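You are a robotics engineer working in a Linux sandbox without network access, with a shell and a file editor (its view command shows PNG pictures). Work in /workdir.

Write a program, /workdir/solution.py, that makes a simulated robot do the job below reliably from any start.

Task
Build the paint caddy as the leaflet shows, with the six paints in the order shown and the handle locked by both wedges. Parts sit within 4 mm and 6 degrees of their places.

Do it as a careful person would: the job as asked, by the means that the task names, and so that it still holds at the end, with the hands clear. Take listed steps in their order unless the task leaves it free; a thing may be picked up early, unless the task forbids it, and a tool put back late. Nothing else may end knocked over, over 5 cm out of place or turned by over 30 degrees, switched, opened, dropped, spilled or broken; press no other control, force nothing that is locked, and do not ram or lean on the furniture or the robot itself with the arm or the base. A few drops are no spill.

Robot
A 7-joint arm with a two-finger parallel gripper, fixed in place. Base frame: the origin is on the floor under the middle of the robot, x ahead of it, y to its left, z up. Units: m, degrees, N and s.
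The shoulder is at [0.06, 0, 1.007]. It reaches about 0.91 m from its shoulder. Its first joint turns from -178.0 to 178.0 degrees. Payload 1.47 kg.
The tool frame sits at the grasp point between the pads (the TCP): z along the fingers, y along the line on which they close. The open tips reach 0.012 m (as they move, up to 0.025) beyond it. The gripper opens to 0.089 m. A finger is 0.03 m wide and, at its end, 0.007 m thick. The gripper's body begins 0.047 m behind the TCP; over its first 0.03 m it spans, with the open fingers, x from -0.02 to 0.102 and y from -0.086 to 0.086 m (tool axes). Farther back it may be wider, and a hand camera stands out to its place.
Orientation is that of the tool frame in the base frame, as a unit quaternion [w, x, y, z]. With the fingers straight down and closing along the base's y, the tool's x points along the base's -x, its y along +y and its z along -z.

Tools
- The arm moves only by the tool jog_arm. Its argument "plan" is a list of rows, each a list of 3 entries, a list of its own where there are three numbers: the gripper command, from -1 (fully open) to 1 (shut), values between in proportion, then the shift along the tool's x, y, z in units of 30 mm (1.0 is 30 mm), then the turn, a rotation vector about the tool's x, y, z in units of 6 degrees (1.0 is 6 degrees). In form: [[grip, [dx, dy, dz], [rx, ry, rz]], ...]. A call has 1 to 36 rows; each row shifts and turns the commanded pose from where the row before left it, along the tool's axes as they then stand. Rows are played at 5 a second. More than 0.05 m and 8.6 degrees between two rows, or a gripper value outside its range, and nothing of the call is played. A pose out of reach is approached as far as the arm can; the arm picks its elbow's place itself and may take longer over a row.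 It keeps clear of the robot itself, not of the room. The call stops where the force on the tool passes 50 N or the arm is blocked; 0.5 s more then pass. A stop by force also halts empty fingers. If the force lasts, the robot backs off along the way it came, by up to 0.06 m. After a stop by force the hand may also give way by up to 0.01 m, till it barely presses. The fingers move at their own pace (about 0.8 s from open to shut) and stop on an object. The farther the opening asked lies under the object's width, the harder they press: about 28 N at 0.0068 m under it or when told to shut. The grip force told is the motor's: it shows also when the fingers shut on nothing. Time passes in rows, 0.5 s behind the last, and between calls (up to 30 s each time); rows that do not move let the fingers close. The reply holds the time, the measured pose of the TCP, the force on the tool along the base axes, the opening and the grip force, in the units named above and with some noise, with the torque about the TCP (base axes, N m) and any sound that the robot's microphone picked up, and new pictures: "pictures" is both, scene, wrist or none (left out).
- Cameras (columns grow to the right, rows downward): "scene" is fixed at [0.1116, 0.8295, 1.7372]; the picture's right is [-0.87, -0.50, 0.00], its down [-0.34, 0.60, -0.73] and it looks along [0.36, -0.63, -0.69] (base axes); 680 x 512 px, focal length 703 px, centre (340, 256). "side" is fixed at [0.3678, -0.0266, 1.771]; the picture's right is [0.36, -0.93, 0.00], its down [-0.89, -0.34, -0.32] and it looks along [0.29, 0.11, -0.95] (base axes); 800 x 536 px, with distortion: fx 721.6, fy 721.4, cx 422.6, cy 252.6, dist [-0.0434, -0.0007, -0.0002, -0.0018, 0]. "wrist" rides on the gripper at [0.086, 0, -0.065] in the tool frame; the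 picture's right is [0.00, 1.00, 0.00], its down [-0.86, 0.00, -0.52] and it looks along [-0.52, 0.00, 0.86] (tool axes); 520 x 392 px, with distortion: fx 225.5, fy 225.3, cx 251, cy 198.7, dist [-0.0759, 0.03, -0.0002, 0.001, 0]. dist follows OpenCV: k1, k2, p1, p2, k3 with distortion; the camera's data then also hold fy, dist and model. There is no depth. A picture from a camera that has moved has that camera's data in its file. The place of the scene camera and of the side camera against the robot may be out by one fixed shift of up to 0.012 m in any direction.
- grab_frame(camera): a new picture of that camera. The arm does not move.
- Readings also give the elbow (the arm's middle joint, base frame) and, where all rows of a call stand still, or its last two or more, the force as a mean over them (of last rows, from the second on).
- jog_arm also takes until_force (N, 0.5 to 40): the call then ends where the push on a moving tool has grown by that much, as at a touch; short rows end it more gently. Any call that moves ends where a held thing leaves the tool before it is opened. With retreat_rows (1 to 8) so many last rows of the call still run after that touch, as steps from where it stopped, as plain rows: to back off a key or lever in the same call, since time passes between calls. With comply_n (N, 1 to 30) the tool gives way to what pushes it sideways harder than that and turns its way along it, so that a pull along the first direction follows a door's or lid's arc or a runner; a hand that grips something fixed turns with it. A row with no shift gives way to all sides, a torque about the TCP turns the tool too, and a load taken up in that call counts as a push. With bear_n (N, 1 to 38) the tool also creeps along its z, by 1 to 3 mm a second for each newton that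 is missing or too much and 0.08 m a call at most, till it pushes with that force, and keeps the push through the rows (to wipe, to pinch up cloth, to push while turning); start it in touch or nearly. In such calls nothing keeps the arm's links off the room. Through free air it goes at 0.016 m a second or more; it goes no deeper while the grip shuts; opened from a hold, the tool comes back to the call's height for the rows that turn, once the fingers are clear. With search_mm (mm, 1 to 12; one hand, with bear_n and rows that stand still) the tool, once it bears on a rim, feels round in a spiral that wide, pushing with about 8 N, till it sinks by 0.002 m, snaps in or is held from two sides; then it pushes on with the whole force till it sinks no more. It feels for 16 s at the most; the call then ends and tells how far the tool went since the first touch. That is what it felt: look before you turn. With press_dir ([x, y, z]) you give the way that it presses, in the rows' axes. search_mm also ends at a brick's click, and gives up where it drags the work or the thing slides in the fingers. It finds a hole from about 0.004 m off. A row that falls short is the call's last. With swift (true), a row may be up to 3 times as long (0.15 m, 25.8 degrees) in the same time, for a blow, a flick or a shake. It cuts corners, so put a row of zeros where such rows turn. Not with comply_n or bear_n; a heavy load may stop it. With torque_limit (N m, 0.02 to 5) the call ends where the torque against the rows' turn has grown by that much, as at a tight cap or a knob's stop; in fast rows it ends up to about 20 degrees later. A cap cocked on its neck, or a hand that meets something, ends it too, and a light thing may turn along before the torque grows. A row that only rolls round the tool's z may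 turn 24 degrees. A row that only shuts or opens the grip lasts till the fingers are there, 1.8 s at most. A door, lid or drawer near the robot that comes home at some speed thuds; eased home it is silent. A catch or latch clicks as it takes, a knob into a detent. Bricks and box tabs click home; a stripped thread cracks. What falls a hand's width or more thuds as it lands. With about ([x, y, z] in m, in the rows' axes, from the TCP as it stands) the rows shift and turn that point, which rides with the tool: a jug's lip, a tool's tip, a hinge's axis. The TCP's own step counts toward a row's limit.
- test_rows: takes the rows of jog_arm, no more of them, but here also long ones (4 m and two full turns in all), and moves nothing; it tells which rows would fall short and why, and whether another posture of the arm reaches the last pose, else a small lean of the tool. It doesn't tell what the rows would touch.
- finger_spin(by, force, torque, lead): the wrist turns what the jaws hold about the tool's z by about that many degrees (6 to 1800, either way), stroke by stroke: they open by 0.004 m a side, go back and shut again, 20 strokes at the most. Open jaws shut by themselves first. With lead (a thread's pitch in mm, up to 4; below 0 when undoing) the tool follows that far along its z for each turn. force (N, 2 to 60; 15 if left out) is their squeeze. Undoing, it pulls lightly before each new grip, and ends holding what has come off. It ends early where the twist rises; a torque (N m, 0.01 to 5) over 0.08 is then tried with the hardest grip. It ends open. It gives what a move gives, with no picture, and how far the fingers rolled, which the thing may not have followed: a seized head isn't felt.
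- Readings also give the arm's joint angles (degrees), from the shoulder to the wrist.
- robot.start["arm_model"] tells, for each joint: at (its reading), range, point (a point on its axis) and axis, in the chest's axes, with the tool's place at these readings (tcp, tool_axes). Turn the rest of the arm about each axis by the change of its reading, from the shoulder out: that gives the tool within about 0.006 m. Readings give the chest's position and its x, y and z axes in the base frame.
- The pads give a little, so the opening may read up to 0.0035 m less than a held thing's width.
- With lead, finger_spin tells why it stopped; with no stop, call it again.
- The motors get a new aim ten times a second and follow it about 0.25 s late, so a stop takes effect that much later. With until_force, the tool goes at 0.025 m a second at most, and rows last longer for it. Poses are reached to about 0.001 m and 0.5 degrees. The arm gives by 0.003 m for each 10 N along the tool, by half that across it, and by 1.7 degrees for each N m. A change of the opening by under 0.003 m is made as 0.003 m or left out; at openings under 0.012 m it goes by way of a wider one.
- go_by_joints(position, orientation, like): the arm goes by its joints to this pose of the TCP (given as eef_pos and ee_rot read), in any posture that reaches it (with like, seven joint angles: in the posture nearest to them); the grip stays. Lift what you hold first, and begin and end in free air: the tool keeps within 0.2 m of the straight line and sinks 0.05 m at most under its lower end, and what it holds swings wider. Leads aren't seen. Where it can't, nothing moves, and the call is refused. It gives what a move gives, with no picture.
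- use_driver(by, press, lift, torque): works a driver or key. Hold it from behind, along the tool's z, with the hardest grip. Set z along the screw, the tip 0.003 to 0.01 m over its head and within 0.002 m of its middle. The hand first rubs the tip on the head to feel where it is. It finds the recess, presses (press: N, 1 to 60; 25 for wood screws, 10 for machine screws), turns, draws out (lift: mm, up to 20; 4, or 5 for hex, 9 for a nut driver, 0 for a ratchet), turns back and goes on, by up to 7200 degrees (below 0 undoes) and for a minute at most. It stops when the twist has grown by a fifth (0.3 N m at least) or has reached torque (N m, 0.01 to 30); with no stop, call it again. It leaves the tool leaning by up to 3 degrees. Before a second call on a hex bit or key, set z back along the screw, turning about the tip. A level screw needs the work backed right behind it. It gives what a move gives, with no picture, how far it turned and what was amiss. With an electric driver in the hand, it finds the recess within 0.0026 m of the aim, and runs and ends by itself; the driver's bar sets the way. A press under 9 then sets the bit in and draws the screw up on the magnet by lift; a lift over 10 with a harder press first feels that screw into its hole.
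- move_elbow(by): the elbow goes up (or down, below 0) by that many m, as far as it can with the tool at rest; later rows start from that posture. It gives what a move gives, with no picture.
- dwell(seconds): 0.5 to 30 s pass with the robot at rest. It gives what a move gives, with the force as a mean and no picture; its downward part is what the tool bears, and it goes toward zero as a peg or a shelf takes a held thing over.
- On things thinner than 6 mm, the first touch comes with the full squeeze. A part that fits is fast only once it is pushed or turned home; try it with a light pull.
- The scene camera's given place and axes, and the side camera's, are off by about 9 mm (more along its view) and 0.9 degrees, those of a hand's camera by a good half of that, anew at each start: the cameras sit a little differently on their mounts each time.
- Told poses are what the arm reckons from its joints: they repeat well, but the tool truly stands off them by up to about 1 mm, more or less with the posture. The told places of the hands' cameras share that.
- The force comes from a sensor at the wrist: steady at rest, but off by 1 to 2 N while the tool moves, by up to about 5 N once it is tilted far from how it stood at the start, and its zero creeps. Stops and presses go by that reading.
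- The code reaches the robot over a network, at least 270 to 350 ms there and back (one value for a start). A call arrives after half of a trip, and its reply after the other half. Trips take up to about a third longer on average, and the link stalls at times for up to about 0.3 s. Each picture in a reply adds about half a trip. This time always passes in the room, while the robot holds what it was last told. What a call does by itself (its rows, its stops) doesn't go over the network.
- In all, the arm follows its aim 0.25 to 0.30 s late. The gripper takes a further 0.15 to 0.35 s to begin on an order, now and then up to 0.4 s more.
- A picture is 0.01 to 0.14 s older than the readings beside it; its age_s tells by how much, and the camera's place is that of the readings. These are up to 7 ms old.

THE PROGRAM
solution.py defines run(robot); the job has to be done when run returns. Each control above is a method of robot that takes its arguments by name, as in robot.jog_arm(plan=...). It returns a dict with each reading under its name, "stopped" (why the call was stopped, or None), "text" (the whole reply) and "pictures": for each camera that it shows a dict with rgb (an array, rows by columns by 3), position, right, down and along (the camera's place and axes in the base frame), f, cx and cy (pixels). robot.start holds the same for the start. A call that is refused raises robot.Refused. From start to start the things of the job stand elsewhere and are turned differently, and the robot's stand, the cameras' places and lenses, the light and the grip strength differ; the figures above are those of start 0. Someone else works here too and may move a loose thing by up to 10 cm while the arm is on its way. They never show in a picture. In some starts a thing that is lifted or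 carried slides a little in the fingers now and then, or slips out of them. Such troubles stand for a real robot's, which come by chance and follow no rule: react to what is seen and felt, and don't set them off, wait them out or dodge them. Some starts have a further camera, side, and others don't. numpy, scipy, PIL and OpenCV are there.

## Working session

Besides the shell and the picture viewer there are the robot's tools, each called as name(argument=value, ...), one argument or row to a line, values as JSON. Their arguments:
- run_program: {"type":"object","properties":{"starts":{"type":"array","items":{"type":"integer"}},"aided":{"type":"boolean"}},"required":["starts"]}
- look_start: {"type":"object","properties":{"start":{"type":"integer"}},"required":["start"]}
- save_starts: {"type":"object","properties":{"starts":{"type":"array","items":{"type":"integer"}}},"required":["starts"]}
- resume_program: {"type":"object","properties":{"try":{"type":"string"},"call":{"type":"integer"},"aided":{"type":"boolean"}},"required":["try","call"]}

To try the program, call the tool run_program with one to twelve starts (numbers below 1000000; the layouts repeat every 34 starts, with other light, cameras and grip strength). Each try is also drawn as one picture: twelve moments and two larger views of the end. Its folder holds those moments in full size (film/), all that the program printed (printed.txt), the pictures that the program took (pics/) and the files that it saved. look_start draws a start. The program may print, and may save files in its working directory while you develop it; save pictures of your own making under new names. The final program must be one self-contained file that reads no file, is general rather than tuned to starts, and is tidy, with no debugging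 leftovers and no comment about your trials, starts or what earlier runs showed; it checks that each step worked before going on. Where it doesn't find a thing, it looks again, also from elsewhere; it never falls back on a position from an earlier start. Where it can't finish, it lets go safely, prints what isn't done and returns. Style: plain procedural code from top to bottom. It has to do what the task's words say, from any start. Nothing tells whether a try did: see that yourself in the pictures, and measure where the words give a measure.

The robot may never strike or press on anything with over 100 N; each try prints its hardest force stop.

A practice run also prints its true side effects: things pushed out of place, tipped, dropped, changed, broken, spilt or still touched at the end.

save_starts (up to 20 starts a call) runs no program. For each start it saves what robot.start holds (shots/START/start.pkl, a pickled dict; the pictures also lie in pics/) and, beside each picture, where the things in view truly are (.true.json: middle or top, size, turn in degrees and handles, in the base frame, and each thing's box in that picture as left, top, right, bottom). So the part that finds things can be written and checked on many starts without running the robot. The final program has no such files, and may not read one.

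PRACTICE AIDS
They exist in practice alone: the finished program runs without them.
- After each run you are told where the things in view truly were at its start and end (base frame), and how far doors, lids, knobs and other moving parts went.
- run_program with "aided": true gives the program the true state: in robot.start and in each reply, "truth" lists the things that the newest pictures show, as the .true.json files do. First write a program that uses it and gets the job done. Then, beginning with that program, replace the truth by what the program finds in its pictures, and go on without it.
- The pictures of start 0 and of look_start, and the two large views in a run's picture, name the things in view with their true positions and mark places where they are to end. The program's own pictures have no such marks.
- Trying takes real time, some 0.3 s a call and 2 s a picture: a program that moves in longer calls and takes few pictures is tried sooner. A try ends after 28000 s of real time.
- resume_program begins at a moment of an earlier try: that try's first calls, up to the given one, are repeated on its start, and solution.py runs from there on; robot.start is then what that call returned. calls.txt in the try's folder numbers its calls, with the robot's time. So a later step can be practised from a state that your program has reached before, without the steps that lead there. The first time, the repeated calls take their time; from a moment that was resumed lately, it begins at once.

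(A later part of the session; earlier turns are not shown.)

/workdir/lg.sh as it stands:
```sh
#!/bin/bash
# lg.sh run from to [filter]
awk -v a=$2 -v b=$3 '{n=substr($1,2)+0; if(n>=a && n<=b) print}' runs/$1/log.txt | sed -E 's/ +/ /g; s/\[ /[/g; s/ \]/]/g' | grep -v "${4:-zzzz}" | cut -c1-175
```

run_program(
  starts=[34,38,39,41,43,44,47,49,52,57,58,60],
  aided=true,
)

```text
start 34: the program ran to its end; ended at 1734 s after 667 calls; force stops 0; side effects: none; picture: runs/034_start34/film.png
truly, at the start (base frame, m): caddy side middle [0.647, 0.315, 0.774], turned -90.0 degrees; caddy side middle [0.702, 0.315, 0.774], turned -90.0 degrees; caddy divider middle [0.757, 0.315, 0.774], turned -90.0 degrees; bottle deck middle [0.725, -0.195, 0.762], turned -90.0 degrees; sealed red paint middle [0.612, -0.265, 0.799], turned -82.0 degrees; sealed orange paint middle [0.542, -0.125, 0.799], turned -104.0 degrees; sealed yellow paint middle [0.612, -0.195, 0.799], turned -70.0 degrees; sealed green paint middle [0.542, -0.265, 0.799], turned -95.0 degrees; sealed blue paint middle [0.612, -0.125, 0.799], turned -78.0 degrees; sealed purple paint middle [0.542, -0.195, 0.799], turned -108.0 degrees; caddy handle middle [0.552, 0.06, 0.765], turned -90.0 degrees; handle wedge middle [0.557, 0.275, 0.778], turned -90.0 degrees; handle wedge middle [0.557, 0.35, 0.778], turned -90.0 degrees; caddy base middle [0.692, 0.06, 0.836], turned -90.0 degrees
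truly, at the end (base frame, m): caddy side middle [0.645, 0.059, 0.783], turned -89.0 degrees; caddy side middle [0.739, 0.06, 0.783], turned -89.0 degrees; caddy divider middle [0.692, 0.06, 0.783], turned -89.0 degrees; bottle deck middle [0.691, 0.059, 0.812], turned -89.0 degrees; sealed red paint middle [0.668, 0.113, 0.808], turned -80.0 degrees; sealed orange paint middle [0.668, 0.057, 0.808], turned -103.0 degrees; sealed yellow paint middle [0.67, 0.004, 0.808], turned -69.0 degrees; sealed green paint middle [0.715, 0.114, 0.808], turned -103.0 degrees; sealed blue paint middle [0.715, 0.059, 0.808], turned -76.0 degrees; sealed purple paint middle [0.714, 0.005, 0.808], turned -120.0 degrees; caddy handle middle [0.691, 0.059, 0.905], turned -89.0 degrees; handle wedge middle [0.692, -0.04, 0.914], turned -89.0 degrees; handle wedge middle [0.69, 0.159, 0.914], turned -90.0 degrees; caddy base middle [0.692, 0.059, 0.836], turned -89.0 degrees; paint caddy work board middle [0.647, 0.06, 0.757], turned -90.0 degrees; paint caddy leaflet middle [1.004, -0.048, 0.873], turned -89.0 degrees
#133 deck: injected drop; #254 green paint: it slipped out of the fingers; #303 blue paint: injected drop; #353 purple paint: injected drop; #476 handle: injected drop; #539 handle: the hand does not get round it; #560 handle: the hand does not get round it; #581 handle: the hand does not get round it; #667 The caddy is built.
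left: []

start 38: the program ran to its end; ended at 655 s after 225 calls; force stops 0; side effects: none; picture: runs/034_start38/film.png
truly, at the start (base frame, m): caddy side middle [0.547, 0.265, 0.774], turned -90.0 degrees; caddy side middle [0.602, 0.265, 0.774], turned -90.0 degrees; caddy divider middle [0.657, 0.265, 0.774], turned -90.0 degrees; bottle deck middle [0.625, -0.245, 0.762], turned -90.0 degrees; sealed red paint middle [0.512, -0.315, 0.799], turned -82.0 degrees; sealed orange paint middle [0.442, -0.175, 0.799], turned -104.0 degrees; sealed yellow paint middle [0.512, -0.245, 0.799], turned -70.0 degrees; sealed green paint middle [0.442, -0.315, 0.799], turned -95.0 degrees; sealed blue paint middle [0.512, -0.175, 0.799], turned -78.0 degrees; sealed purple paint middle [0.442, -0.245, 0.799], turned -108.0 degrees; caddy handle middle [0.452, 0.01, 0.765], turned -90.0 degrees; handle wedge middle [0.457, 0.225, 0.778], turned -90.0 degrees; handle wedge middle [0.457, 0.3, 0.778], turned -90.0 degrees
truly, at the end (base frame, m): caddy side middle [0.546, 0.009, 0.783], turned -90.0 degrees; caddy side middle [0.541, 0.01, 0.812], turned 90.0 degrees; caddy divider middle [0.657, 0.265, 0.774], turned -90.0 degrees; bottle deck middle [0.627, -0.245, 0.762], turned -90.0 degrees; sealed red paint middle [0.512, -0.315, 0.799], turned -82.0 degrees; sealed orange paint middle [0.442, -0.175, 0.799], turned -104.0 degrees; sealed yellow paint middle [0.512, -0.245, 0.799], turned -70.0 degrees; sealed green paint middle [0.442, -0.315, 0.799], turned -95.0 degrees; sealed blue paint middle [0.512, -0.175, 0.799], turned -78.0 degrees; sealed purple paint middle [0.442, -0.245, 0.799], turned -108.0 degrees; caddy handle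 middle [0.452, 0.01, 0.765], turned -90.0 degrees; handle wedge middle [0.457, 0.225, 0.778], turned -90.0 degrees; handle wedge middle [0.457, 0.3, 0.778], turned -90.0 degrees; paint caddy work board middle [0.547, 0.01, 0.757], turned -90.0 degrees; caddy base middle [0.593, 0.01, 0.836], turned -90.0 degrees
is no room to take it; #111 back side: there is no room to take it; #167 back side: the fingers have missed it; #217 back side: the arm was stopped on its way; #219 back side: the arm was stopped on its way; #221 back side: the arm was stopped on its way; #223 back side: the arm was stopped on its way; #225 Stopped: the arm was stopped on its way; #225 Not done: back side, divider, deck, green paint, blue paint, purple paint, red paint, orange paint, yellow paint, handle, left wedge, right wedge
left: ['back side', 'divider', 'deck', 'green paint', 'blue paint', 'purple paint', 'red paint', 'orange paint', 'yellow paint', 'handle', 'left wedge', 'right wedge']

start 39: the program ran to its end; ended at 1436 s after 567 calls; force stops 0; side effects: none; picture: runs/034_start39/film.png
truly, at the start (base frame, m): caddy side middle [0.597, 0.365, 0.774], turned -90.0 degrees; caddy side middle [0.652, 0.365, 0.774], turned -90.0 degrees; caddy divider middle [0.707, 0.365, 0.774], turned -90.0 degrees; bottle deck middle [0.675, -0.145, 0.762], turned -90.0 degrees; sealed red paint middle [0.562, -0.215, 0.799], turned -82.0 degrees; sealed orange paint middle [0.492, -0.075, 0.799], turned -104.0 degrees; sealed yellow paint middle [0.562, -0.145, 0.799], turned -70.0 degrees; sealed green paint middle [0.492, -0.215, 0.799], turned -95.0 degrees; sealed blue paint middle [0.562, -0.075, 0.799], turned -78.0 degrees; sealed purple paint middle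 [0.492, -0.145, 0.799], turned -108.0 degrees; caddy handle middle [0.502, 0.11, 0.765], turned -90.0 degrees; handle wedge middle [0.507, 0.325, 0.778], turned -90.0 degrees; handle wedge middle [0.507, 0.4, 0.778], turned -90.0 degrees
truly, at the end (base frame, m): caddy side middle [0.596, 0.11, 0.783], turned -91.0 degrees; caddy side middle [0.689, 0.109, 0.783], turned -91.0 degrees; caddy divider middle [0.642, 0.11, 0.783], turned -91.0 degrees; bottle deck middle [0.642, 0.11, 0.812], turned -91.0 degrees; sealed red paint middle [0.619, 0.165, 0.808], turned -82.0 degrees; sealed orange paint middle [0.62, 0.111, 0.808], turned -80.0 degrees; sealed yellow paint middle [0.617, 0.056, 0.808], turned -66.0 degrees; sealed green paint middle [0.666, 0.165, 0.808], turned -98.0 degrees; sealed blue paint middle [0.667, 0.11, 0.808], turned -79.0 degrees; sealed purple paint middle [0.666, 0.056, 0.808], turned -109.0 degrees; caddy handle middle [0.642, 0.11, 0.905], turned -91.0 degrees; handle wedge middle [0.64, 0.01, 0.914], turned -91.0 degrees; handle wedge middle [0.644, 0.209, 0.914], turned -91.0 degrees; caddy base middle [0.642, 0.11, 0.836], turned -91.0 degrees; paint caddy work board middle [0.597, 0.11, 0.757], turned -90.0 degrees; paint caddy leaflet middle [0.923, 0.008, 0.873], turned -78.0 degrees
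#32 front side: injected drop; #174 deck: injected drop; #339 orange paint: injected drop; #414 handle: it has slid in the fingers; #439 handle: injected drop; #525 right wedge: injected drop; #567 The caddy is built.
left: []

start 41: the program ran to its end; ended at 1097 s after 415 calls; force stops 0; side effects: none; picture: runs/034_start41/film.png
truly, at the start (base frame, m): caddy side middle [0.597, 0.215, 0.774], turned -90.0 degrees; caddy side middle [0.652, 0.215, 0.774], turned -90.0 degrees; caddy divider middle [0.707, 0.215, 0.774], turned -90.0 degrees; bottle deck middle [0.675, -0.295, 0.762], turned -90.0 degrees; sealed red paint middle [0.562, -0.365, 0.799], turned -82.0 degrees; sealed orange paint middle [0.492, -0.225, 0.799], turned -104.0 degrees; sealed yellow paint middle [0.562, -0.295, 0.799], turned -70.0 degrees; sealed green paint middle [0.492, -0.365, 0.799], turned -95.0 degrees; sealed blue paint middle [0.562, -0.225, 0.799], turned -78.0 degrees; sealed purple paint middle [0.492, -0.295, 0.799], turned -108.0 degrees; caddy handle middle [0.502, -0.04, 0.765], turned -90.0 degrees; handle wedge middle [0.507, 0.175, 0.778], turned -90.0 degrees; handle wedge middle [0.507, 0.25, 0.778], turned -90.0 degrees; caddy base middle [0.642, -0.04, 0.836], turned -90.0 degrees; paint caddy work board middle [0.597, -0.04, 0.757], turned -90.0 degrees
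truly, at the end (base frame, m): caddy side middle [0.594, -0.04, 0.783], turned -90.0 degrees; caddy side middle [0.688, -0.041, 0.783], turned -90.0 degrees; caddy divider middle [0.641, -0.04, 0.783], turned -90.0 degrees; bottle deck middle [0.641, -0.041, 0.812], turned -90.0 degrees; sealed red paint middle [0.618, 0.012, 0.808], turned -82.0 degrees; sealed orange paint middle [0.618, -0.042, 0.808], turned -144.0 degrees; sealed yellow paint middle [0.617, -0.095, 0.808], turned -70.0 degrees; sealed green paint middle [0.663, 0.013, 0.808], turned -96.0 degrees; sealed blue paint middle [0.665, -0.041, 0.808], turned -78.0 degrees; sealed purple paint middle [0.663, -0.095, 0.808], turned -108.0 degrees; caddy handle middle [0.641, -0.041, 0.905], turned -90.0 degrees; handle wedge middle [0.641, -0.14, 0.914], turned -90.0 degrees; handle wedge middle [0.641, 0.058, 0.914], turned -91.0 degrees; caddy base middle [0.641, -0.04, 0.836], turned -90.0 degrees; paint caddy work board middle [0.597, -0.04, 0.757], turned -90.0 degrees; paint caddy leaflet middle [0.938, -0.159, 0.873], turned -103.0 degrees
#234 orange paint: injected drop; #415 The caddy is built.
left: []

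start 43: the program ran to its end; ended at 2698 s after 972 calls; force stops 0; side effects: none; picture: runs/034_start43/film.png
truly, at the start (base frame, m): caddy side middle [0.647, 0.265, 0.774], turned -90.0 degrees; caddy side middle [0.702, 0.265, 0.774], turned -90.0 degrees; caddy divider middle [0.757, 0.265, 0.774], turned -90.0 degrees; bottle deck middle [0.725, -0.245, 0.762], turned -90.0 degrees; sealed red paint middle [0.612, -0.315, 0.799], turned -82.0 degrees; sealed orange paint middle [0.542, -0.175, 0.799], turned -104.0 degrees; sealed yellow paint middle [0.612, -0.245, 0.799], turned -70.0 degrees; sealed green paint middle [0.542, -0.315, 0.799], turned -95.0 degrees; sealed blue paint middle [0.612, -0.175, 0.799], turned -78.0 degrees; sealed purple paint middle [0.542, -0.245, 0.799], turned -108.0 degrees; caddy handle middle [0.552, 0.01, 0.765], turned -90.0 degrees; handle wedge middle [0.557, 0.225, 0.778], turned -90.0 degrees; handle wedge middle [0.557, 0.3, 0.778], turned -90.0 degrees; caddy base middle [0.692, 0.01, 0.836], turned -90.0 degrees; paint caddy work board middle [0.647, 0.01, 0.757], turned -90.0 degrees
truly, at the end (base frame, m): caddy side middle [0.644, 0.009, 0.783], turned -90.0 degrees; caddy side middle [0.738, 0.009, 0.783], turned -90.0 degrees; caddy divider middle [0.691, 0.009, 0.783], turned -90.0 degrees; bottle deck middle [0.691, 0.009, 0.812], turned -90.0 degrees; sealed red paint middle [0.668, 0.063, 0.808], turned -85.0 degrees; sealed orange paint middle [0.668, 0.009, 0.808], turned -104.0 degrees; sealed yellow paint middle [0.668, -0.045, 0.808], turned -69.0 degrees; sealed green paint middle [0.713, 0.063, 0.808], turned -96.0 degrees; sealed blue paint middle [0.715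, 0.009, 0.808], turned -78.0 degrees; sealed purple paint middle [0.715, -0.045, 0.808], turned -108.0 degrees; caddy handle middle [0.691, 0.01, 0.905], turned -90.0 degrees; handle wedge middle [0.69, -0.09, 0.914], turned -89.0 degrees; handle wedge middle [0.691, 0.109, 0.914], turned 90.0 degrees; caddy base middle [0.691, 0.009, 0.836], turned -90.0 degrees; paint caddy work board middle [0.647, 0.01, 0.757], turned -90.0 degrees; paint caddy leaflet middle [0.935, -0.045, 0.873], turned -94.0 degrees
er: the hand does not get round it; #282 divider: there is no room to take it; #363 divider: there is no room to take it; #384 divider: there is no room to take it; #620 red paint: it slipped out of the fingers; #669 orange paint: it slipped out of the fingers; #750 handle: injected drop; #814 left wedge: it slipped out of the fingers; #835 left wedge: there is no room to take it; #856 left wedge: there is no room to take it; #877 left wedge: there is no room to take it; #972 The caddy is built.
left: []

start 44: the program ran to its end; ended at 2142 s after 825 calls; force stops 0; side effects: none; picture: runs/034_start44/film.png
truly, at the start (base frame, m): caddy side middle [0.597, 0.415, 0.774], turned -90.0 degrees; caddy side middle [0.652, 0.415, 0.774], turned -90.0 degrees; caddy divider middle [0.707, 0.415, 0.774], turned -90.0 degrees; bottle deck middle [0.675, -0.095, 0.762], turned -90.0 degrees; sealed red paint middle [0.562, -0.165, 0.799], turned -82.0 degrees; sealed orange paint middle [0.492, -0.025, 0.799], turned -104.0 degrees; sealed yellow paint middle [0.562, -0.095, 0.799], turned -70.0 degrees; sealed green paint middle [0.492, -0.165, 0.799], turned -95.0 degrees; sealed blue paint middle [0.562, -0.025, 0.799], turned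 -78.0 degrees; sealed purple paint middle [0.492, -0.095, 0.799], turned -108.0 degrees; caddy handle middle [0.502, 0.16, 0.765], turned -90.0 degrees; handle wedge middle [0.507, 0.375, 0.778], turned -90.0 degrees; handle wedge middle [0.507, 0.45, 0.778], turned -90.0 degrees; caddy base middle [0.642, 0.16, 0.836], turned -90.0 degrees; paint caddy work board middle [0.597, 0.16, 0.757], turned -90.0 degrees
truly, at the end (base frame, m): caddy side middle [0.59, 0.037, 0.791], turned -94.0 degrees; caddy side middle [0.684, 0.03, 0.791], turned -94.0 degrees; caddy divider middle [0.636, 0.033, 0.791], turned -94.0 degrees; bottle deck middle [0.637, 0.034, 0.82], turned -94.0 degrees; sealed red paint middle [0.616, 0.09, 0.814], turned -82.0 degrees; sealed orange paint middle [0.613, 0.036, 0.815], turned -107.0 degrees; sealed yellow paint middle [0.61, -0.017, 0.817], turned -76.0 degrees; sealed green paint middle [0.663, 0.087, 0.814], turned -102.0 degrees; sealed blue paint middle [0.66, 0.034, 0.815], turned -83.0 degrees; sealed purple paint middle [0.657, -0.021, 0.817], turned -118.0 degrees; caddy handle middle [0.627, -0.087, 0.912], turned -96.0 degrees; handle wedge middle [0.507, 0.375, 0.778], turned -90.0 degrees; handle wedge middle [0.507, 0.45, 0.778], turned -90.0 degrees; caddy base middle [0.636, 0.034, 0.844], turned -94.0 degrees; paint caddy work board middle [0.597, 0.16, 0.757], turned -90.0 degrees
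#33 front side: it has moved in the fingers; #313 red paint: injected drop; #419 handle: injected drop; #451 handle: it jams in the windows; #487 handle: it met something on its way; #523 handle: it met something on its way; #606 handle: it is not to be seen; #679 handle: it is not to be seen; #752 handle: it is not to be seen; #825 handle: it is not to be seen; #825 Not done: handle, left wedge, right wedge
left: ['handle', 'left wedge', 'right wedge']

start 47: the program ran to its end; ended at 1429 s after 549 calls; force stops 0; side effects: none; picture: runs/034_start47/film.png
truly, at the start (base frame, m): caddy side middle [0.597, 0.365, 0.774], turned -90.0 degrees; caddy side middle [0.652, 0.365, 0.774], turned -90.0 degrees; caddy divider middle [0.707, 0.365, 0.774], turned -90.0 degrees; bottle deck middle [0.675, -0.145, 0.762], turned -90.0 degrees; sealed red paint middle [0.562, -0.215, 0.799], turned -82.0 degrees; sealed orange paint middle [0.492, -0.075, 0.799], turned -104.0 degrees; sealed yellow paint middle [0.562, -0.145, 0.799], turned -70.0 degrees; sealed green paint middle [0.492, -0.215, 0.799], turned -95.0 degrees; sealed blue paint middle [0.562, -0.075, 0.799], turned -78.0 degrees; sealed purple paint middle [0.492, -0.145, 0.799], turned -108.0 degrees; caddy handle middle [0.502, 0.11, 0.765], turned -90.0 degrees; handle wedge middle [0.507, 0.325, 0.778], turned -90.0 degrees; handle wedge middle [0.507, 0.4, 0.778], turned -90.0 degrees; caddy base middle [0.642, 0.11, 0.836], turned -90.0 degrees; paint caddy work board middle [0.597, 0.11, 0.757], turned -90.0 degrees
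truly, at the end (base frame, m): caddy side middle [0.595, 0.109, 0.783], turned -90.0 degrees; caddy side middle [0.689, 0.11, 0.783], turned -90.0 degrees; caddy divider middle [0.642, 0.11, 0.783], turned -90.0 degrees; bottle deck middle [0.642, 0.11, 0.812], turned -90.0 degrees; sealed red paint middle [0.619, 0.164, 0.808], turned -82.0 degrees; sealed orange paint middle [0.619, 0.11, 0.808], turned -104.0 degrees; sealed yellow paint middle [0.617, 0.056, 0.808], turned -70.0 degrees; sealed green paint middle [0.664, 0.164, 0.808], turned -99.0 degrees; sealed blue paint middle [0.665, 0.11, 0.808], turned 150.0 degrees; sealed purple paint middle [0.666, 0.057, 0.808], turned -109.0 degrees; caddy handle middle [0.642, 0.109, 0.905], turned -90.0 degrees; handle wedge middle [0.641, 0.01, 0.914], turned -90.0 degrees; handle wedge middle [0.642, 0.208, 0.914], turned -90.0 degrees; caddy base middle [0.642, 0.11, 0.836], turned -90.0 degrees; paint caddy work board middle [0.597, 0.11, 0.757], turned -90.0 degrees; paint caddy leaflet middle [0.919, -0.011, 0.873], turned -96.0 degrees
#170 blue paint: it slipped out of the fingers; #195 blue paint: it slipped out of the fingers; #358 handle: injected drop; #480 right wedge: it slipped out of the fingers; #506 right wedge: it slipped out of the fingers; #549 The caddy is built.
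left: []

start 49: the program ran to its end; ended at 1456 s after 567 calls; force stops 0; side effects: none; picture: runs/034_start49/film.png
truly, at the start (base frame, m): caddy side middle [0.597, 0.265, 0.774], turned -90.0 degrees; caddy side middle [0.652, 0.265, 0.774], turned -90.0 degrees; caddy divider middle [0.707, 0.265, 0.774], turned -90.0 degrees; bottle deck middle [0.675, -0.245, 0.762], turned -90.0 degrees; sealed red paint middle [0.562, -0.315, 0.799], turned -82.0 degrees; sealed orange paint middle [0.492, -0.175, 0.799], turned -104.0 degrees; sealed yellow paint middle [0.562, -0.245, 0.799], turned -70.0 degrees; sealed green paint middle [0.492, -0.315, 0.799], turned -95.0 degrees; sealed blue paint middle [0.562, -0.175, 0.799], turned -78.0 degrees; sealed purple paint middle [0.492, -0.245, 0.799], turned -108.0 degrees; caddy handle middle [0.502, 0.01, 0.765], turned -90.0 degrees; handle wedge middle [0.507, 0.225, 0.778], turned -90.0 degrees; handle wedge middle [0.507, 0.3, 0.778], turned -90.0 degrees; caddy base middle [0.642, 0.01, 0.836], turned -90.0 degrees; paint caddy work board middle [0.597, 0.01, 0.757], turned -90.0 degrees
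truly, at the end (base frame, m): caddy side middle [0.595, 0.009, 0.783], turned 90.0 degrees; caddy side middle [0.689, 0.009, 0.783], turned -90.0 degrees; caddy divider middle [0.642, 0.009, 0.783], turned -90.0 degrees; bottle deck middle [0.642, 0.01, 0.812], turned -90.0 degrees; sealed red paint middle [0.62, 0.064, 0.808], turned -82.0 degrees; sealed orange paint middle [0.619, 0.009, 0.808], turned -104.0 degrees; sealed yellow paint middle [0.617, -0.044, 0.808], turned -71.0 degrees; sealed green paint middle [0.667, 0.064, 0.808], turned -96.0 degrees; sealed blue paint middle [0.667, 0.01, 0.808], turned -79.0 degrees; sealed purple paint middle [0.666, -0.045, 0.808], turned -98.0 degrees; caddy handle middle [0.642, 0.01, 0.905], turned -90.0 degrees; handle wedge middle [0.641, -0.089, 0.914], turned -90.0 degrees; handle wedge middle [0.642, 0.109, 0.914], turned -90.0 degrees; caddy base middle [0.642, 0.009, 0.836], turned -90.0 degrees; paint caddy work board middle [0.597, 0.01, 0.757], turned -90.0 degrees; paint caddy leaflet middle [0.966, -0.069, 0.873], turned -83.0 degrees
#33 front side: injected drop; #166 divider: injected drop; #216 deck: injected drop; #332 purple paint: injected drop; #524 right wedge: injected drop; #567 The caddy is built.
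left: []

start 52: the program ran to its end; ended at 1374 s after 527 calls; force stops 0; side effects: none; picture: runs/034_start52/film.png
truly, at the start (base frame, m): caddy side middle [0.597, 0.265, 0.774], turned -90.0 degrees; caddy side middle [0.652, 0.265, 0.774], turned -90.0 degrees; caddy divider middle [0.707, 0.265, 0.774], turned -90.0 degrees; bottle deck middle [0.675, -0.245, 0.762], turned -90.0 degrees; sealed red paint middle [0.562, -0.315, 0.799], turned -82.0 degrees; sealed orange paint middle [0.492, -0.175, 0.799], turned -104.0 degrees; sealed yellow paint middle [0.562, -0.245, 0.799], turned -70.0 degrees; sealed green paint middle [0.492, -0.315, 0.799], turned -95.0 degrees; sealed blue paint middle [0.562, -0.175, 0.799], turned -78.0 degrees; sealed purple paint middle [0.492, -0.245, 0.799], turned -108.0 degrees; caddy handle middle [0.502, 0.01, 0.765], turned -90.0 degrees; handle wedge middle [0.507, 0.225, 0.778], turned -90.0 degrees; handle wedge middle [0.507, 0.3, 0.778], turned -90.0 degrees; caddy base middle [0.642, 0.01, 0.836], turned -90.0 degrees; paint caddy work board middle [0.597, 0.01, 0.757], turned -90.0 degrees
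truly, at the end (base frame, m): caddy side middle [0.595, 0.009, 0.783], turned -89.0 degrees; caddy side middle [0.69, 0.01, 0.783], turned -89.0 degrees; caddy divider middle [0.643, 0.01, 0.783], turned -89.0 degrees; bottle deck middle [0.642, 0.01, 0.812], turned -89.0 degrees; sealed red paint middle [0.618, 0.063, 0.808], turned -95.0 degrees; sealed orange paint middle [0.618, 0.011, 0.808], turned -109.0 degrees; sealed yellow paint middle [0.62, -0.044, 0.808], turned -75.0 degrees; sealed green paint middle [0.664, 0.064, 0.808], turned -95.0 degrees; sealed blue paint middle [0.666, 0.01, 0.808], turned -78.0 degrees; sealed purple paint middle [0.665, -0.044, 0.808], turned -107.0 degrees; caddy handle middle [0.642, 0.01, 0.905], turned -90.0 degrees; handle wedge middle [0.642, -0.089, 0.914], turned -89.0 degrees; handle wedge middle [0.641, 0.11, 0.914], turned -90.0 degrees; caddy base middle [0.642, 0.01, 0.836], turned -89.0 degrees; paint caddy work board middle [0.597, 0.01, 0.757], turned -90.0 degrees; paint caddy leaflet middle [0.952, -0.083, 0.873], turned -80.0 degrees
#110 deck: injected drop; #252 red paint: injected drop; #316 orange paint: it slipped out of the fingers; #341 orange paint: it slipped out of the fingers; #390 yellow paint: injected drop; #527 The caddy is built.
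left: []

start 57: the program ran to its end; ended at 1584 s after 610 calls; force stops 0; side effects: none; picture: runs/034_start57/film.png
truly, at the start (base frame, m): caddy side middle [0.647, 0.315, 0.774], turned -90.0 degrees; caddy side middle [0.702, 0.315, 0.774], turned -90.0 degrees; caddy divider middle [0.757, 0.315, 0.774], turned -90.0 degrees; bottle deck middle [0.725, -0.195, 0.762], turned -90.0 degrees; sealed red paint middle [0.612, -0.265, 0.799], turned -82.0 degrees; sealed orange paint middle [0.542, -0.125, 0.799], turned -104.0 degrees; sealed yellow paint middle [0.612, -0.195, 0.799], turned -70.0 degrees; sealed green paint middle [0.542, -0.265, 0.799], turned -95.0 degrees; sealed blue paint middle [0.612, -0.125, 0.799], turned -78.0 degrees; sealed purple paint middle [0.542, -0.195, 0.799], turned -108.0 degrees; caddy handle middle [0.552, 0.06, 0.765], turned -90.0 degrees; handle wedge middle [0.557, 0.275, 0.778], turned -90.0 degrees; handle wedge middle [0.557, 0.35, 0.778], turned -90.0 degrees; paint caddy work board middle [0.647, 0.06, 0.757], turned -90.0 degrees; caddy base middle [0.692, 0.06, 0.836], turned -90.0 degrees
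truly, at the end (base frame, m): caddy side middle [0.644, 0.059, 0.783], turned -90.0 degrees; caddy side middle [0.738, 0.059, 0.783], turned -90.0 degrees; caddy divider middle [0.691, 0.06, 0.783], turned -90.0 degrees; bottle deck middle [0.691, 0.059, 0.812], turned -90.0 degrees; sealed red paint middle [0.667, 0.113, 0.808], turned -82.0 degrees; sealed orange paint middle [0.668, 0.059, 0.808], turned -79.0 degrees; sealed yellow paint middle [0.667, 0.005, 0.808], turned -70.0 degrees; sealed green paint middle [0.713, 0.113, 0.808], turned -99.0 degrees; sealed blue paint middle [0.714, 0.059, 0.808], turned -104.0 degrees; sealed purple paint middle [0.715, 0.005, 0.808], turned -108.0 degrees; caddy handle middle [0.691, 0.059, 0.905], turned -90.0 degrees; handle wedge middle [0.691, -0.041, 0.914], turned -90.0 degrees; handle wedge middle [0.69, 0.158, 0.914], turned -90.0 degrees; caddy base middle [0.691, 0.059, 0.836], turned -90.0 degrees; paint caddy work board middle [0.647, 0.06, 0.757], turned -90.0 degrees; paint caddy leaflet middle [1.007, 0.081, 0.873], turned -104.0 degrees
#32 front side: injected drop; #123 divider: it slipped out of the fingers; #149 divider: it slipped out of the fingers; #240 green paint: injected drop; #289 blue paint: injected drop; #388 orange paint: injected drop; #462 handle: injected drop; #505 handle: it has slid in the fingers; #610 The caddy is built.
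left: []

start 58: the program ran to its end; ended at 2004 s after 711 calls; force stops 0; side effects: none; picture: runs/034_start58/film.png
truly, at the start (base frame, m): caddy side middle [0.547, 0.315, 0.774], turned -90.0 degrees; caddy side middle [0.602, 0.315, 0.774], turned -90.0 degrees; caddy divider middle [0.657, 0.315, 0.774], turned -90.0 degrees; bottle deck middle [0.625, -0.195, 0.762], turned -90.0 degrees; sealed red paint middle [0.512, -0.265, 0.799], turned -82.0 degrees; sealed orange paint middle [0.442, -0.125, 0.799], turned -104.0 degrees; sealed yellow paint middle [0.512, -0.195, 0.799], turned -70.0 degrees; sealed green paint middle [0.442, -0.265, 0.799], turned -95.0 degrees; sealed blue paint middle [0.512, -0.125, 0.799], turned -78.0 degrees; sealed purple paint middle [0.442, -0.195, 0.799], turned -108.0 degrees; caddy handle middle [0.452, 0.06, 0.765], turned -90.0 degrees; handle wedge middle [0.457, 0.275, 0.778], turned -90.0 degrees; handle wedge middle [0.457, 0.35, 0.778], turned -90.0 degrees; caddy base middle [0.592, 0.06, 0.836], turned -90.0 degrees; paint caddy work board middle [0.547, 0.06, 0.757], turned -90.0 degrees
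truly, at the end (base frame, m): caddy side middle [0.499, 0.064, 0.79], turned -92.0 degrees; caddy side middle [0.593, 0.06, 0.79], turned -92.0 degrees; caddy divider middle [0.523, 0.063, 0.841], turned -92.0 degrees; bottle deck middle [0.625, -0.195, 0.762], turned -90.0 degrees; sealed red paint middle [0.512, -0.265, 0.799], turned -82.0 degrees; sealed orange paint middle [0.442, -0.125, 0.799], turned -104.0 degrees; sealed yellow paint middle [0.512, -0.195, 0.799], turned -70.0 degrees; sealed green paint middle [0.442, -0.265, 0.799], turned -95.0 degrees; sealed blue paint middle [0.512, -0.125, 0.799], turned -78.0 degrees; sealed purple paint middle [0.442, -0.195, 0.799], turned -108.0 degrees; caddy handle middle [0.452, 0.06, 0.765], turned -90.0 degrees; handle wedge middle [0.457, 0.275, 0.778], turned -90.0 degrees; handle wedge middle [0.457, 0.35, 0.778], turned -90.0 degrees; caddy base middle [0.545, 0.062, 0.843], turned -92.0 degrees
ont side: injected drop; #53 front side: there is no room to take it; #178 divider: it does not go in; #271 divider: the fingers have missed it; #346 divider: it is not to be seen; #419 divider: it is not to be seen; #492 divider: it is not to be seen; #565 divider: it is not to be seen; #638 divider: it is not to be seen; #711 divider: it is not to be seen; #711 Not done: divider, deck, green paint, blue paint, purple paint, red paint, orange paint, yellow paint, handle, left wedge, right wedge
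left: ['divider', 'deck', 'green paint', 'blue paint', 'purple paint', 'red paint', 'orange paint', 'yellow paint', 'handle', 'left wedge', 'right wedge']

start 60: the program ran to its end; ended at 1590 s after 589 calls; force stops 0; side effects: none; picture: runs/034_start60/film.png
truly, at the start (base frame, m): caddy side middle [0.647, 0.365, 0.774], turned -90.0 degrees; caddy side middle [0.702, 0.365, 0.774], turned -90.0 degrees; caddy divider middle [0.757, 0.365, 0.774], turned -90.0 degrees; bottle deck middle [0.725, -0.145, 0.762], turned -90.0 degrees; sealed red paint middle [0.612, -0.215, 0.799], turned -82.0 degrees; sealed orange paint middle [0.542, -0.075, 0.799], turned -104.0 degrees; sealed yellow paint middle [0.612, -0.145, 0.799], turned -70.0 degrees; sealed green paint middle [0.542, -0.215, 0.799], turned -95.0 degrees; sealed blue paint middle [0.612, -0.075, 0.799], turned -78.0 degrees; sealed purple paint middle [0.542, -0.145, 0.799], turned -108.0 degrees; caddy handle middle [0.552, 0.11, 0.765], turned -90.0 degrees; handle wedge middle [0.557, 0.325, 0.778], turned -90.0 degrees; handle wedge middle [0.557, 0.4, 0.778], turned -90.0 degrees
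truly, at the end (base frame, m): caddy side middle [0.645, 0.109, 0.783], turned -90.0 degrees; caddy side middle [0.738, 0.11, 0.783], turned -90.0 degrees; caddy divider middle [0.692, 0.109, 0.783], turned -90.0 degrees; bottle deck middle [0.691, 0.109, 0.812], turned -90.0 degrees; sealed red paint middle [0.668, 0.163, 0.808], turned -82.0 degrees; sealed orange paint middle [0.668, 0.109, 0.808], turned -103.0 degrees; sealed yellow paint middle [0.667, 0.056, 0.808], turned -71.0 degrees; sealed green paint middle [0.715, 0.163, 0.808], turned -95.0 degrees; sealed blue paint middle [0.715, 0.11, 0.808], turned -77.0 degrees; sealed purple paint middle [0.716, 0.056, 0.808], turned -107.0 degrees; caddy handle middle [0.691, 0.11, 0.905], turned -90.0 degrees; handle wedge middle [0.691, 0.01, 0.914], turned -90.0 degrees; handle wedge middle [0.691, 0.209, 0.914], turned -90.0 degrees; caddy base middle [0.691, 0.109, 0.836], turned -90.0 degrees; paint caddy work board middle [0.647, 0.11, 0.757], turned -90.0 degrees; paint caddy leaflet middle [1.023, 0.147, 0.873], turned -89.0 degrees
#342 handle: the hand does not get round it; #363 handle: the hand does not get round it; #417 left wedge: injected drop; #477 right wedge: injected drop; #589 The caddy is built.
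left: []
```

```bash
cd /workdir && ./lg.sh 034_start60 300 390 'fit \(work\|base\|deck\)' | cut -c1-165 | head -70
```

```text
#300 t813 HELD truth-est [-0.18 0.04 -0.36] yaw -70.0 tilt 0 est [-0.07 0.03 -0.02]
#300 t813 hold [0.05 0.07 -0. -0.05 0. 0.] sup 0.75 slid 0.3 turned 0.0 
#301 t816 move ok [-24.25 -53.95 69. -0.08 -0.05 -0.18] err [0.16 -0.86 0. -0.05 -0.08 0.18] F [0.3, 0.3, -1.2] [-0.05, 0.03, 0.01]
#302 t819 move ok [-24.19 -53.81 55.5 0. 0.03 -0.18] err [0.16 -0.66 0.5 0.03 0. 0.18] F [0.3, 0.5, -1.2] [-0.08, 0.03, 0.01]
#303 t823 move ok [-24.59 -53.81 11.8 0. 0.03 -0.18] err [0.16 -1.05 1.2 0.03 0. 0.18] F [0.1, 0.3, -1.1] [-0.05, 0.0, 0.01]
#304 t826 move STOP [-23.84 -53.76 9. -0.08 -0.05 -0.18] err [0.36 -0.45 -0.04 -0.05 -0.08 0.18] F [0.2, 0.3, -0.2] [-0.05, 0.01, 0.01]
#308 t832 truth sealed yellow paint [-24.37 -53.91 60.06] -71.0 0
#308 t832 fit yellow paint [-0.49 -0.55 -0.71 0.09 -0.14 -0.] sup 1.00 [-24.21 -54.34 8.16 0.09 -0.14 -0.02]
#308 t832 fit yellow paint [-0.26 0.22 -0.03 0. -0. -0.] sup 0.98 [-24.47 -54.12 8.84 -0. -0. -0.02]
#308 t832 --- step
#308 t832 ===== handle
#308 t832 --- step
#308 t832 TAKE handle tool [0. -25. 18. 127.28 -127.28 -0.] w 18 36 slack 0.0 att [0. -0. -89.99]
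#314 t845 fit handle [0.19 0. 0.14 -0. 0. 0.] sup 0.59 [-139.01 0.77 10.02 -0. -0. -0.33]
#314 t845 fit handle [0.04 -0.32 0.13 -0. 0. -0.02] sup 0.60 [-138.97 0.45 10.15 -0. -0. -0.35]
#314 t845 fit handle [0.19 0. 0.14 -0. 0. 0.] sup 0.59 [-139.01 0.77 10.02 -0. -0. -0.33]
#314 t845 fit handle [0.04 -0.32 0.13 -0. 0. -0.02] sup 0.60 [-138.97 0.45 10.15 -0. -0. -0.35]
#316 t851 move ok [-139.37 -24.06 27.82 -0.12 -0.13 -90.34] err [-0.49 0.25 0.33 0.01 0.16 -0.01] F [0.1, 0.2, -0.3] [-0.02, 0.0, 0.01]
#317 t852 fit handle [-0.18 0. 0.43 -0. 0. -0.04] sup 0.71 [-139.15 0.45 10.31 -0. -0. -0.39]
#317 t852 fit handle [0.03 0.14 0.31 -0. 0. -0.] sup 0.74 [-139.13 0.59 10.62 -0. -0. -0.4]
#317 t852 fit handle [-0.18 -0. 0.44 -0. 0. -0.03] sup 0.62 [-139.16 -0.25 10.32 -0. -0. -0.39]
#317 t852 fit handle [0.02 0.07 0.25 -0. 0. -0.01] sup 0.70 [-139.12 1.32 10.57 -0. -0. -0.4]
#319 t856 shut 17.7 28.3 [0.1, 0.3, -0.5]
#319 t856 ROUTE 0s 52 [-139 0 29 0] [-137 -35 29 0] [-116 -71 29 0] [-95 -107 19 0] [-90 -143 19 0] [-90 -179 19 0] [-78 -215 19 0] [-51 -230 19 0] [-15 -230 29 0] [
#321 t877 move ok [0.33 -230.92 149.97 0.08 0.15 0.15] err [0.45 -0.44 1.06 -0.16 -0.08 -0.14] F [0.1, 0.2, -0.5] [-0.05, -0.02, 0.01]
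#322 t878 HELD truth-est [-0.06 0.45 -0.19] yaw -89.0 tilt 0 est [0.02 0.09 0.19]
#322 t878 hold [-0.1 0.05 -0. -0. 0. -0.02] sup 0.81 slid 0.1 turned 0.0 
#323 t880 move ok [0.23 -216.93 150. 0.08 0.15 0.31] err [0.46 -0.41 1.03 -0.16 -0.08 -0.31] F [0.1, 0.1, -0.6] [-0.03, -0.01, 0.01]
#324 t881 HELD truth-est [0.04 -0.11 -1.09] yaw -89.0 tilt 0 est [0.03 0.09 0.2]
#324 t881 hold [0.01 -0. -0. -0. 0. -0.] sup 0.79 slid 0.1 turned 0.0 
#325 t883 move ok [-0.08 -213.04 150.87 -0. 0.08 -0.31] err [0.54 0.19 0.13 -0.08 0. 0.31] F [0.3, 0.0, -0.6] [-0.02, 0.03, 0.01]
#326 t886 move ok [-0.15 -203.34 150.47 -0. 0.08 -0.23] err [-0.15 0.23 0.53 -0.08 0. 0.23] F [0.0, 0.1, -0.4] [-0.04, -0.02, 0.01]
#327 t888 move ok [0.26 -190.34 151.27 -0. 0.08 -0.31] err [-0.16 -0.15 -0.27 -0.08 0. 0.31] F [0.2, 0.2, -0.6] [-0.05, 0.01, 0.01]
#328 t892 move ok [0.17 -165.24 150.67 -0. 0.08 -0.23] err [-0.25 -0.09 0.33 -0.08 0. 0.23] F [0.2, 0.1, -0.7] [-0.03, 0.01, 0.01]
#329 t895 move ok [0.31 -140.74 151.47 -0. 0.08 -0.23] err [0.24 -0.24 -0.47 -0.08 0. 0.23] F [0.1, 0.1, -0.6] [-0.03, -0.01, 0.01]
#330 t899 move ok [0.76 -116.35 151.27 -0. 0.08 -0.23] err [0.85 -0.68 -0.27 -0.08 0. 0.23] F [-0.1, 0.1, -0.4] [-0.04, 0.01, 0.03]
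#331 t902 move ok [0.9 -91.05 151.57 -0. 0.08 -0.23] err [0.54 -0.83 -0.57 -0.08 0. 0.23] F [0.0, 0.2, -0.7] [-0.04, -0.02, 0.0]
#332 t903 HELD truth-est [-0.17 0.31 -0.6] yaw -90.0 tilt 0 est [-0. 0.11 -0.28]
#332 t903 hold [0. 0.02 -0. -0. 0. -0.03] sup 0.55 slid 0.1 turned 0.1 
#333 t906 move ok [0.53 -91.11 151.29 -0. 0.08 -0.09] err [0.61 -0.52 -0.99 -0.08 0. 0.09] F [0.1, 0.3, -0.7] [-0.04, 0.0, 0.0]
#334 t908 TAKE handle tool [0. 25. 19. 127.28 -127.28 -0.] w 18 36 slack 0.0 att [-0. 0.09 -89.95]
#340 t916 fit handle [-0.02 -0. 0.22 0. 0. 0.47] sup 0.65 [0.51 -91.11 150.05 0. 0. 0.38]
#340 t916 fit handle [-0.01 0.06 0.12 0. 0. 0.] sup 0.69 [0.56 -101.06 150.16 0. 0. 0.38]
#340 t916 fit handle [-0.02 -0. 0.22 0. 0. 0.47] sup 0.65 [0.51 -91.11 150.05 0. 0. 0.38]
#340 t916 fit handle [-0.01 0.06 0.12 0. 0. 0.] sup 0.69 [0.56 -101.06 150.16 0. 0. 0.38]
#342 t921 move STOP [0.28 -76.05 194.29 -0.25 0.12 -89.66] err [-0.01 0.12 -0.12 -0.24 0.08 0.04] F [0.2, 0.4, 0.3] [-0.07, 0.0, 0.0]
#342 t921 NOTE handle: the hand does not get round it
#342 t921 --- step
#357 t950 SPOT handle True 19s sup 0.81
#357 t950 fit handle [0. -0. 0.31 0. -0. -0.01] sup 0.81 [0.41 -90.34 150.27 0. -0. -179.83]
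#357 t950 fit handle [-0. 0.01 0.08 0. -0. 0.] sup 0.81 [0.41 -90.35 150.35 0. -0. -179.83]
#357 t950 SETTLED mid [0.41 -90.35 156.35] rot [0. -0. -179.83] slant 0 height 150.0
#357 t950 --- step
#357 t950 TAKE handle tool [0. 24.85 19. 127.28 -127.28 -0.] w 18 36 slack 0.0 att [0. 0.01 -89.51]
#361 t973 fit handle [0.02 0. 0.1 0. 0. 0.05] sup 0.65 [0.43 -90.35 150.06 -0. -0. 0.22]
#361 t973 fit handle [0.08 0.08 0.12 0. 0. -0.11] sup 0.69 [0.56 -101.27 150.18 -0. -0. 0.11]
#361 t973 fit handle [0.02 0. 0.1 0. 0. 0.05] sup 0.65 [0.43 -90.35 150.06 -0. -0. 0.22]
#361 t973 fit handle [0.08 0.08 0.12 0. 0. -0.11] sup 0.69 [0.56 -101.27 150.18 -0. -0. 0.11]
#363 t978 move STOP [-0.03 -76.65 193.77 -0.12 0.12 -90.16] err [0.23 0.54 0.06 -0.16 0. 0.27] F [0.2, 0.3, -0.5] [-0.05, 0.01, 0.02]
#363 t978 NOTE handle: the hand does not get round it
#363 t978 --- step
#378 t1007 SPOT handle True 9s sup 0.81
#378 t1007 fit handle [-0.09 -0. 0.34 -0. -0. -0.] sup 0.81 [0.34 -90.24 150.23 0. -0. -179.74]
#378 t1007 fit handle [-0.01 -0. 0.09 -0. -0. 0.] sup 0.82 [0.35 -90.24 150.32 0. -0. -179.74]
#378 t1007 SETTLED mid [0.35 -90.24 156.32] rot [0. -0. -179.74] slant 0 height 150.0
#378 t1007 --- step
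#378 t1007 TAKE handle tool [0. 24.74 19. 127.28 -127.28 -0.] w 18 36 slack 0.0 att [0. 0.01 -89.45]
#382 t1029 fit handle [0.04 0. 0.02 -0. 0. -0.06] sup 0.84 [0.39 -90.24 149.91 -0. -0. 0.21]
#382 t1029 fit handle [-0.03 -0.12 0.01 -0. 0. 0.03] sup 0.82 [0.36 -90.35 149.92 -0. -0. 0.23]
#384 t1035 move ok [0.49 -65.99 167.68 -0.12 -0.01 -89.64] err [0.37 -0.23 1.23 -0.08 0.08 -0.13] F [0.3, 0.1, -0.2] [-0.03, 0.03, 0.01]
```

```bash
cd /workdir && ./lg.sh 034_start44 410 492 'fit \(work\|base\|deck\)' | cut -c1-165 | head -80
```

```text
#410 t1052 shut 17.5 27.7 [0.1, 0.2, -0.1]
#410 t1052 ROUTE 0s 51 [-141 0 29 0] [-141 -35 29 0] [-120 -71 29 0] [-99 -107 19 0] [-93 -143 19 0] [-93 -179 19 0] [-78 -215 19 0] [-48 -230 19 0] [-12 -230 29 0] 
#412 t1072 move ok [0.31 -231.14 151.48 -0.16 -0.08 -0.03] err [0.59 -0.27 -0.55 0.08 0.16 0.03] F [-0.1, 0.4, -0.6] [-0.1, -0.03, -0.03]
#413 t1074 HELD truth-est [0.46 0.64 -0.1] yaw -90.0 tilt 0 est [-0.25 0.01 0.03]
#413 t1074 hold [-0.39 0.17 -0. 0. -0. -0.04] sup 0.88 slid 0.4 turned 0.0 
#414 t1075 move ok [-0.13 -216.1 150.59 -0.16 -0.08 0.03] err [-0.45 0.15 0.34 0.08 0.16 -0.03] F [0.0, 0.1, -0.6] [-0.05, -0.01, -0.03]
#415 t1076 HELD truth-est [0.66 0.15 -0.1] yaw -90.0 tilt 0 est [-0.24 0. 0.09]
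#415 t1076 hold [-0.01 0. -0. -0. -0. -0.] sup 0.88 slid 0.4 turned 0.0 
#416 t1078 move ok [0.4 -211.83 151.36 0. 0.08 -0.22] err [-0.67 -0.32 -0.36 -0.08 -0. 0.22] F [0.1, 0.8, -0.8] [-0.12, 0.02, -0.02]
#417 t1081 move ok [0.08 -204.8 150.69 0.08 -0.16 -0.22] err [1.33 0.06 0.34 0.16 -0.08 0.22] F [-0.1, 0.1, -0.9] [-0.09, 0.02, 0.02]
#418 t1088 move ok [0.15 -142.3 151.08 0.08 -0.32 -0.22] err [-0.01 0.05 -0.05 0.33 -0.08 0.22] F [0.1, 0.0, -1.0] [-0.09, 0.01, -0.02]
#419 t1091 INJECT window1 -51.832387719093745
#419 t1091 NOTE handle: injected drop
#419 t1091 --- step
#424 t1100 truth caddy handle [-0.34 -143.95 151.45] -90.0 6
#434 t1119 SPOT handle True 14s sup 0.87
#434 t1119 SETTLED mid [-0.03 -141.65 151.09] rot [1.5 -9.87 179.51] slant 6 height None
#434 t1119 --- step
#434 t1119 TAKE handle tool [0. -25. 18. 127.28 -127.28 -0.] w 18 36 slack 0.0 att [6.3 0.97 -89.99]
#438 t1139 fit handle [0.02 -0.09 0.08 0.01 -0.66 -0.06] sup 0.89 [-0.1 -141.09 145.2 6.3 0.3 -0.3]
#440 t1144 move ok [-0.43 -168.23 159.88 4.85 5.34 -90.12] err [0.37 0.28 0.43 -0.01 -0.17 -0.08] F [0.4, 0.2, -0.4] [-0.06, 0.05, -0.02]
#441 t1145 fit handle [0.04 -0.11 0.05 0.02 -0.81 -0.06] sup 0.90 [-0.06 -141.2 145.24 6.32 -0.51 -0.41]
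#443 t1148 shut 17.9 28.2 [0.5, 0.3, -0.5]
#444 t1150 move STOP [0.4 -140.59 150.12 0.57 -0. -0.06] err [0.11 -0.41 0.28 -0.05 0.1 0.01] F [0.2, 0.0, -0.6] [-0.03, 0.02, -0.02]
#445 t1152 HELD truth-est [1.25 0.19 -0.45] yaw -90.0 tilt 1 est [0.4 0.07 -0.01]
#445 t1152 hold [0.31 0.46 6.63 -0. 0. -0.08] sup 0.80 slid 6.7 turned 0.1 SLID
#446 t1155 move STOP [0.34 -141.15 144.87 0.24 -0. 0.11] err [0.26 -0.24 -0.02 0.01 0.19 0.] F [0.4, 0.0, -1.3] [-0.08, 0.04, -0.02]
#447 t1156 HELD truth-est [1.9 0.61 -6.76] yaw -90.0 tilt 1 est [0.2 0.13 0.13]
#447 t1156 hold [0.08 0.03 -0. -0. 0. 0.02] sup 0.75 slid 6.7 turned 0.1 SLID
#448 t1159 move STOP [-0.19 -141.37 145.14 -0.16 0.25 -0.16] err [0.07 0.04 0.08 -0.18 0.45 0.1] F [0.5, 0.3, -1.4] [-0.1, 0.04, -0.03]
#449 t1160 HELD truth-est [0.97 -0.08 -6.57] yaw -90.0 tilt 0 est [-0.04 -0.18 0.01]
#449 t1160 hold [0.01 0. -0. -0. 0. 0.01] sup 0.75 slid 6.7 turned 0.1 SLID
#450 t1162 move STOP [-0.19 -141.58 145.13 -0.08 -0.32 -0.35] err [-0.56 0.13 0.25 0.26 0.2 0.06] F [0.7, 0.7, -2.3] [-0.16, 0.07, -0.04]
#451 t1163 HELD truth-est [1.14 0.48 -6.31] yaw -90.0 tilt 0 est [-0.13 -0.22 -0.39]
#451 t1163 hold [-0. 0. -0. -0. 0. -0.01] sup 0.75 slid 6.7 turned 0.1 SLID
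#451 t1163 NOTE handle: it jams in the windows
#451 t1163 --- step
#451 t1163 PUT handle [-139.94 0.61 10.1 -0. 0. -0.49] att [0.08 -0.01 -89.98]
#451 t1163 ROUTE 0s 38 [0 -142 193 0] [-24 -141 193 0] [-48 -141 128 0] [-72 -141 85 0] [-93 -126 19 0] [-99 -102 19 0] [-108 -78 29 0] [-131 -53 29 0] [-134 -29 29 
#452 t1167 move STOP [-0.24 -141.92 160.12 -0.24 0.01 -0.19] err [-0.38 -0.03 0.58 -0.14 0.24 -0.15] F [0.0, 0.4, -3.3] [0.09, 0.09, 0.03]
#453 t1168 move ok [-0.97 -138.39 166.15 -0.65 0.25 -0.03] err [-3.72 0.58 5.79 -0.24 0.4 -0.16] F [0.6, 4.6, -9.9] [-0.32, 0.03, -0.03]
#454 t1169 truth caddy side [-47.34 -1.83 37.46] -90.0 2
#454 t1169 truth caddy side [46.66 -1.78 37.46] -90.0 2
#454 t1169 truth caddy divider [-0.35 -2.31 37.46] -90.0 2
#454 t1169 truth bottle deck [-0.33 -0.3 66.46] -90.0 2
#454 t1169 truth sealed red paint [-23.76 54.94 60.46] -79.0 2
#454 t1169 truth sealed orange paint [-24.32 -0.06 61.46] -103.0 2
#454 t1169 truth sealed yellow paint [-25.87 -54.05 63.47] -68.0 2
#454 t1169 truth sealed green paint [22.22 53.47 60.46] -99.0 2
#454 t1169 truth sealed blue paint [22.67 -0.54 61.46] -78.0 2
#454 t1169 truth sealed purple paint [23.12 -54.54 63.47] -108.0 2
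#454 t1169 HELD truth-est [1.67 -0.4 0.07] yaw -90.0 tilt 12 est [-0.67 0.29 -0.06]
#454 t1169 truth caddy base [-0.33 -0.3 90.46] -90.0 2
#454 t1169 hold [25.64 -0.31 -0.03 -0. 0. 0.22] sup 0.15 slid 26.9 turned 0.2 SLID
#454 t1169 PUT handle [-139.94 0.61 10.1 -0. 0. -0.49] att [0.08 -0.01 -89.76]
#454 t1169 ROUTE 0s 42 [0 -166 194 0] [-30 -165 194 0] [-60 -165 101 0] [-90 -153 20 0] [-102 -123 20 0] [-114 -96 29 0] [-138 -65 29 0] [-140 -35 29 0] [-140 -5 29 
#455 t1175 move STOP [-20.28 -169.05 198.03 -0.25 -0.64 -1.38] err [3.71 -0.16 -4.33 0.78 -0.21 1.04] F [0.9, -0.3, -4.6] [-0.38, 0.03, -0.06]
#456 t1177 move ok [-20.62 -169.54 211.64 0.24 -1.29 -2.19] err [0.71 0.57 -1.6 0.64 -0.49 0.81] F [1.2, 3.6, -8.5] [-0.34, 0.05, -0.06]
#457 t1178 truth caddy side [-54.53 -19.75 53.47] -95.0 12
#457 t1178 truth caddy side [39.41 -26.71 56.47] -95.0 12
#457 t1178 truth caddy divider [-7.56 -23.23 54.47] -95.0 12
#457 t1178 truth bottle deck [-8.5 -17.22 82.47] -95.0 12
#457 t1178 truth sealed red paint [-26.94 37.97 66.46] -83.0 12
#457 t1178 truth sealed orange paint [-32.48 -14.97 77.46] -108.0 12
#457 t1178 truth sealed yellow paint [-38.02 -67.92 88.47] -72.0 12
#457 t1178 truth sealed green paint [19.02 33.5 68.46] -103.0 12
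#457 t1178 truth sealed blue paint [15.48 -19.46 79.47] -82.0 12
#457 t1178 truth sealed purple paint [10.94 -72.42 90.47] -113.0 12
#457 t1178 HELD truth-est [-23.87 -0.04 3.8] yaw -92.0 tilt 21 est [0.24 -1.28 -2.13]
#457 t1178 truth caddy base [-8.46 -13.22 106.46] -95.0 12
#457 t1178 hold [24. -0. -0.03 -0. -0. 0.02] sup 0.00 slid 50.5 turned 0.2 SLID
#458 t1182 move STOP [-20.59 -196.49 210.79 0.81 -1.37 -2.54] err [3.34 -0.77 -0.41 0.4 -0.81 0.77] F [1.9, 0.3, -4.7] [-0.21, 0.03, -0.16]
#459 t1183 --- step
#464 t1192 truth caddy side [-48.62 -28.82 38.47] -91.0 2
#464 t1192 truth caddy side [46.37 -30.78 38.47] -91.0 2
#464 t1192 truth caddy divider [-1.62 -29.29 38.47] -91.0 2
#464 t1192 truth bottle deck [-1.62 -29.29 67.47] -91.0 2
#464 t1192 truth sealed red paint [-24.06 25.94 60.46] -79.0 3
#464 t1192 truth sealed orange paint [-24.62 -29.06 63.47] -104.0 3
#464 t1192 truth sealed yellow paint [-25.16 -82.05 65.47] -72.0 3
```

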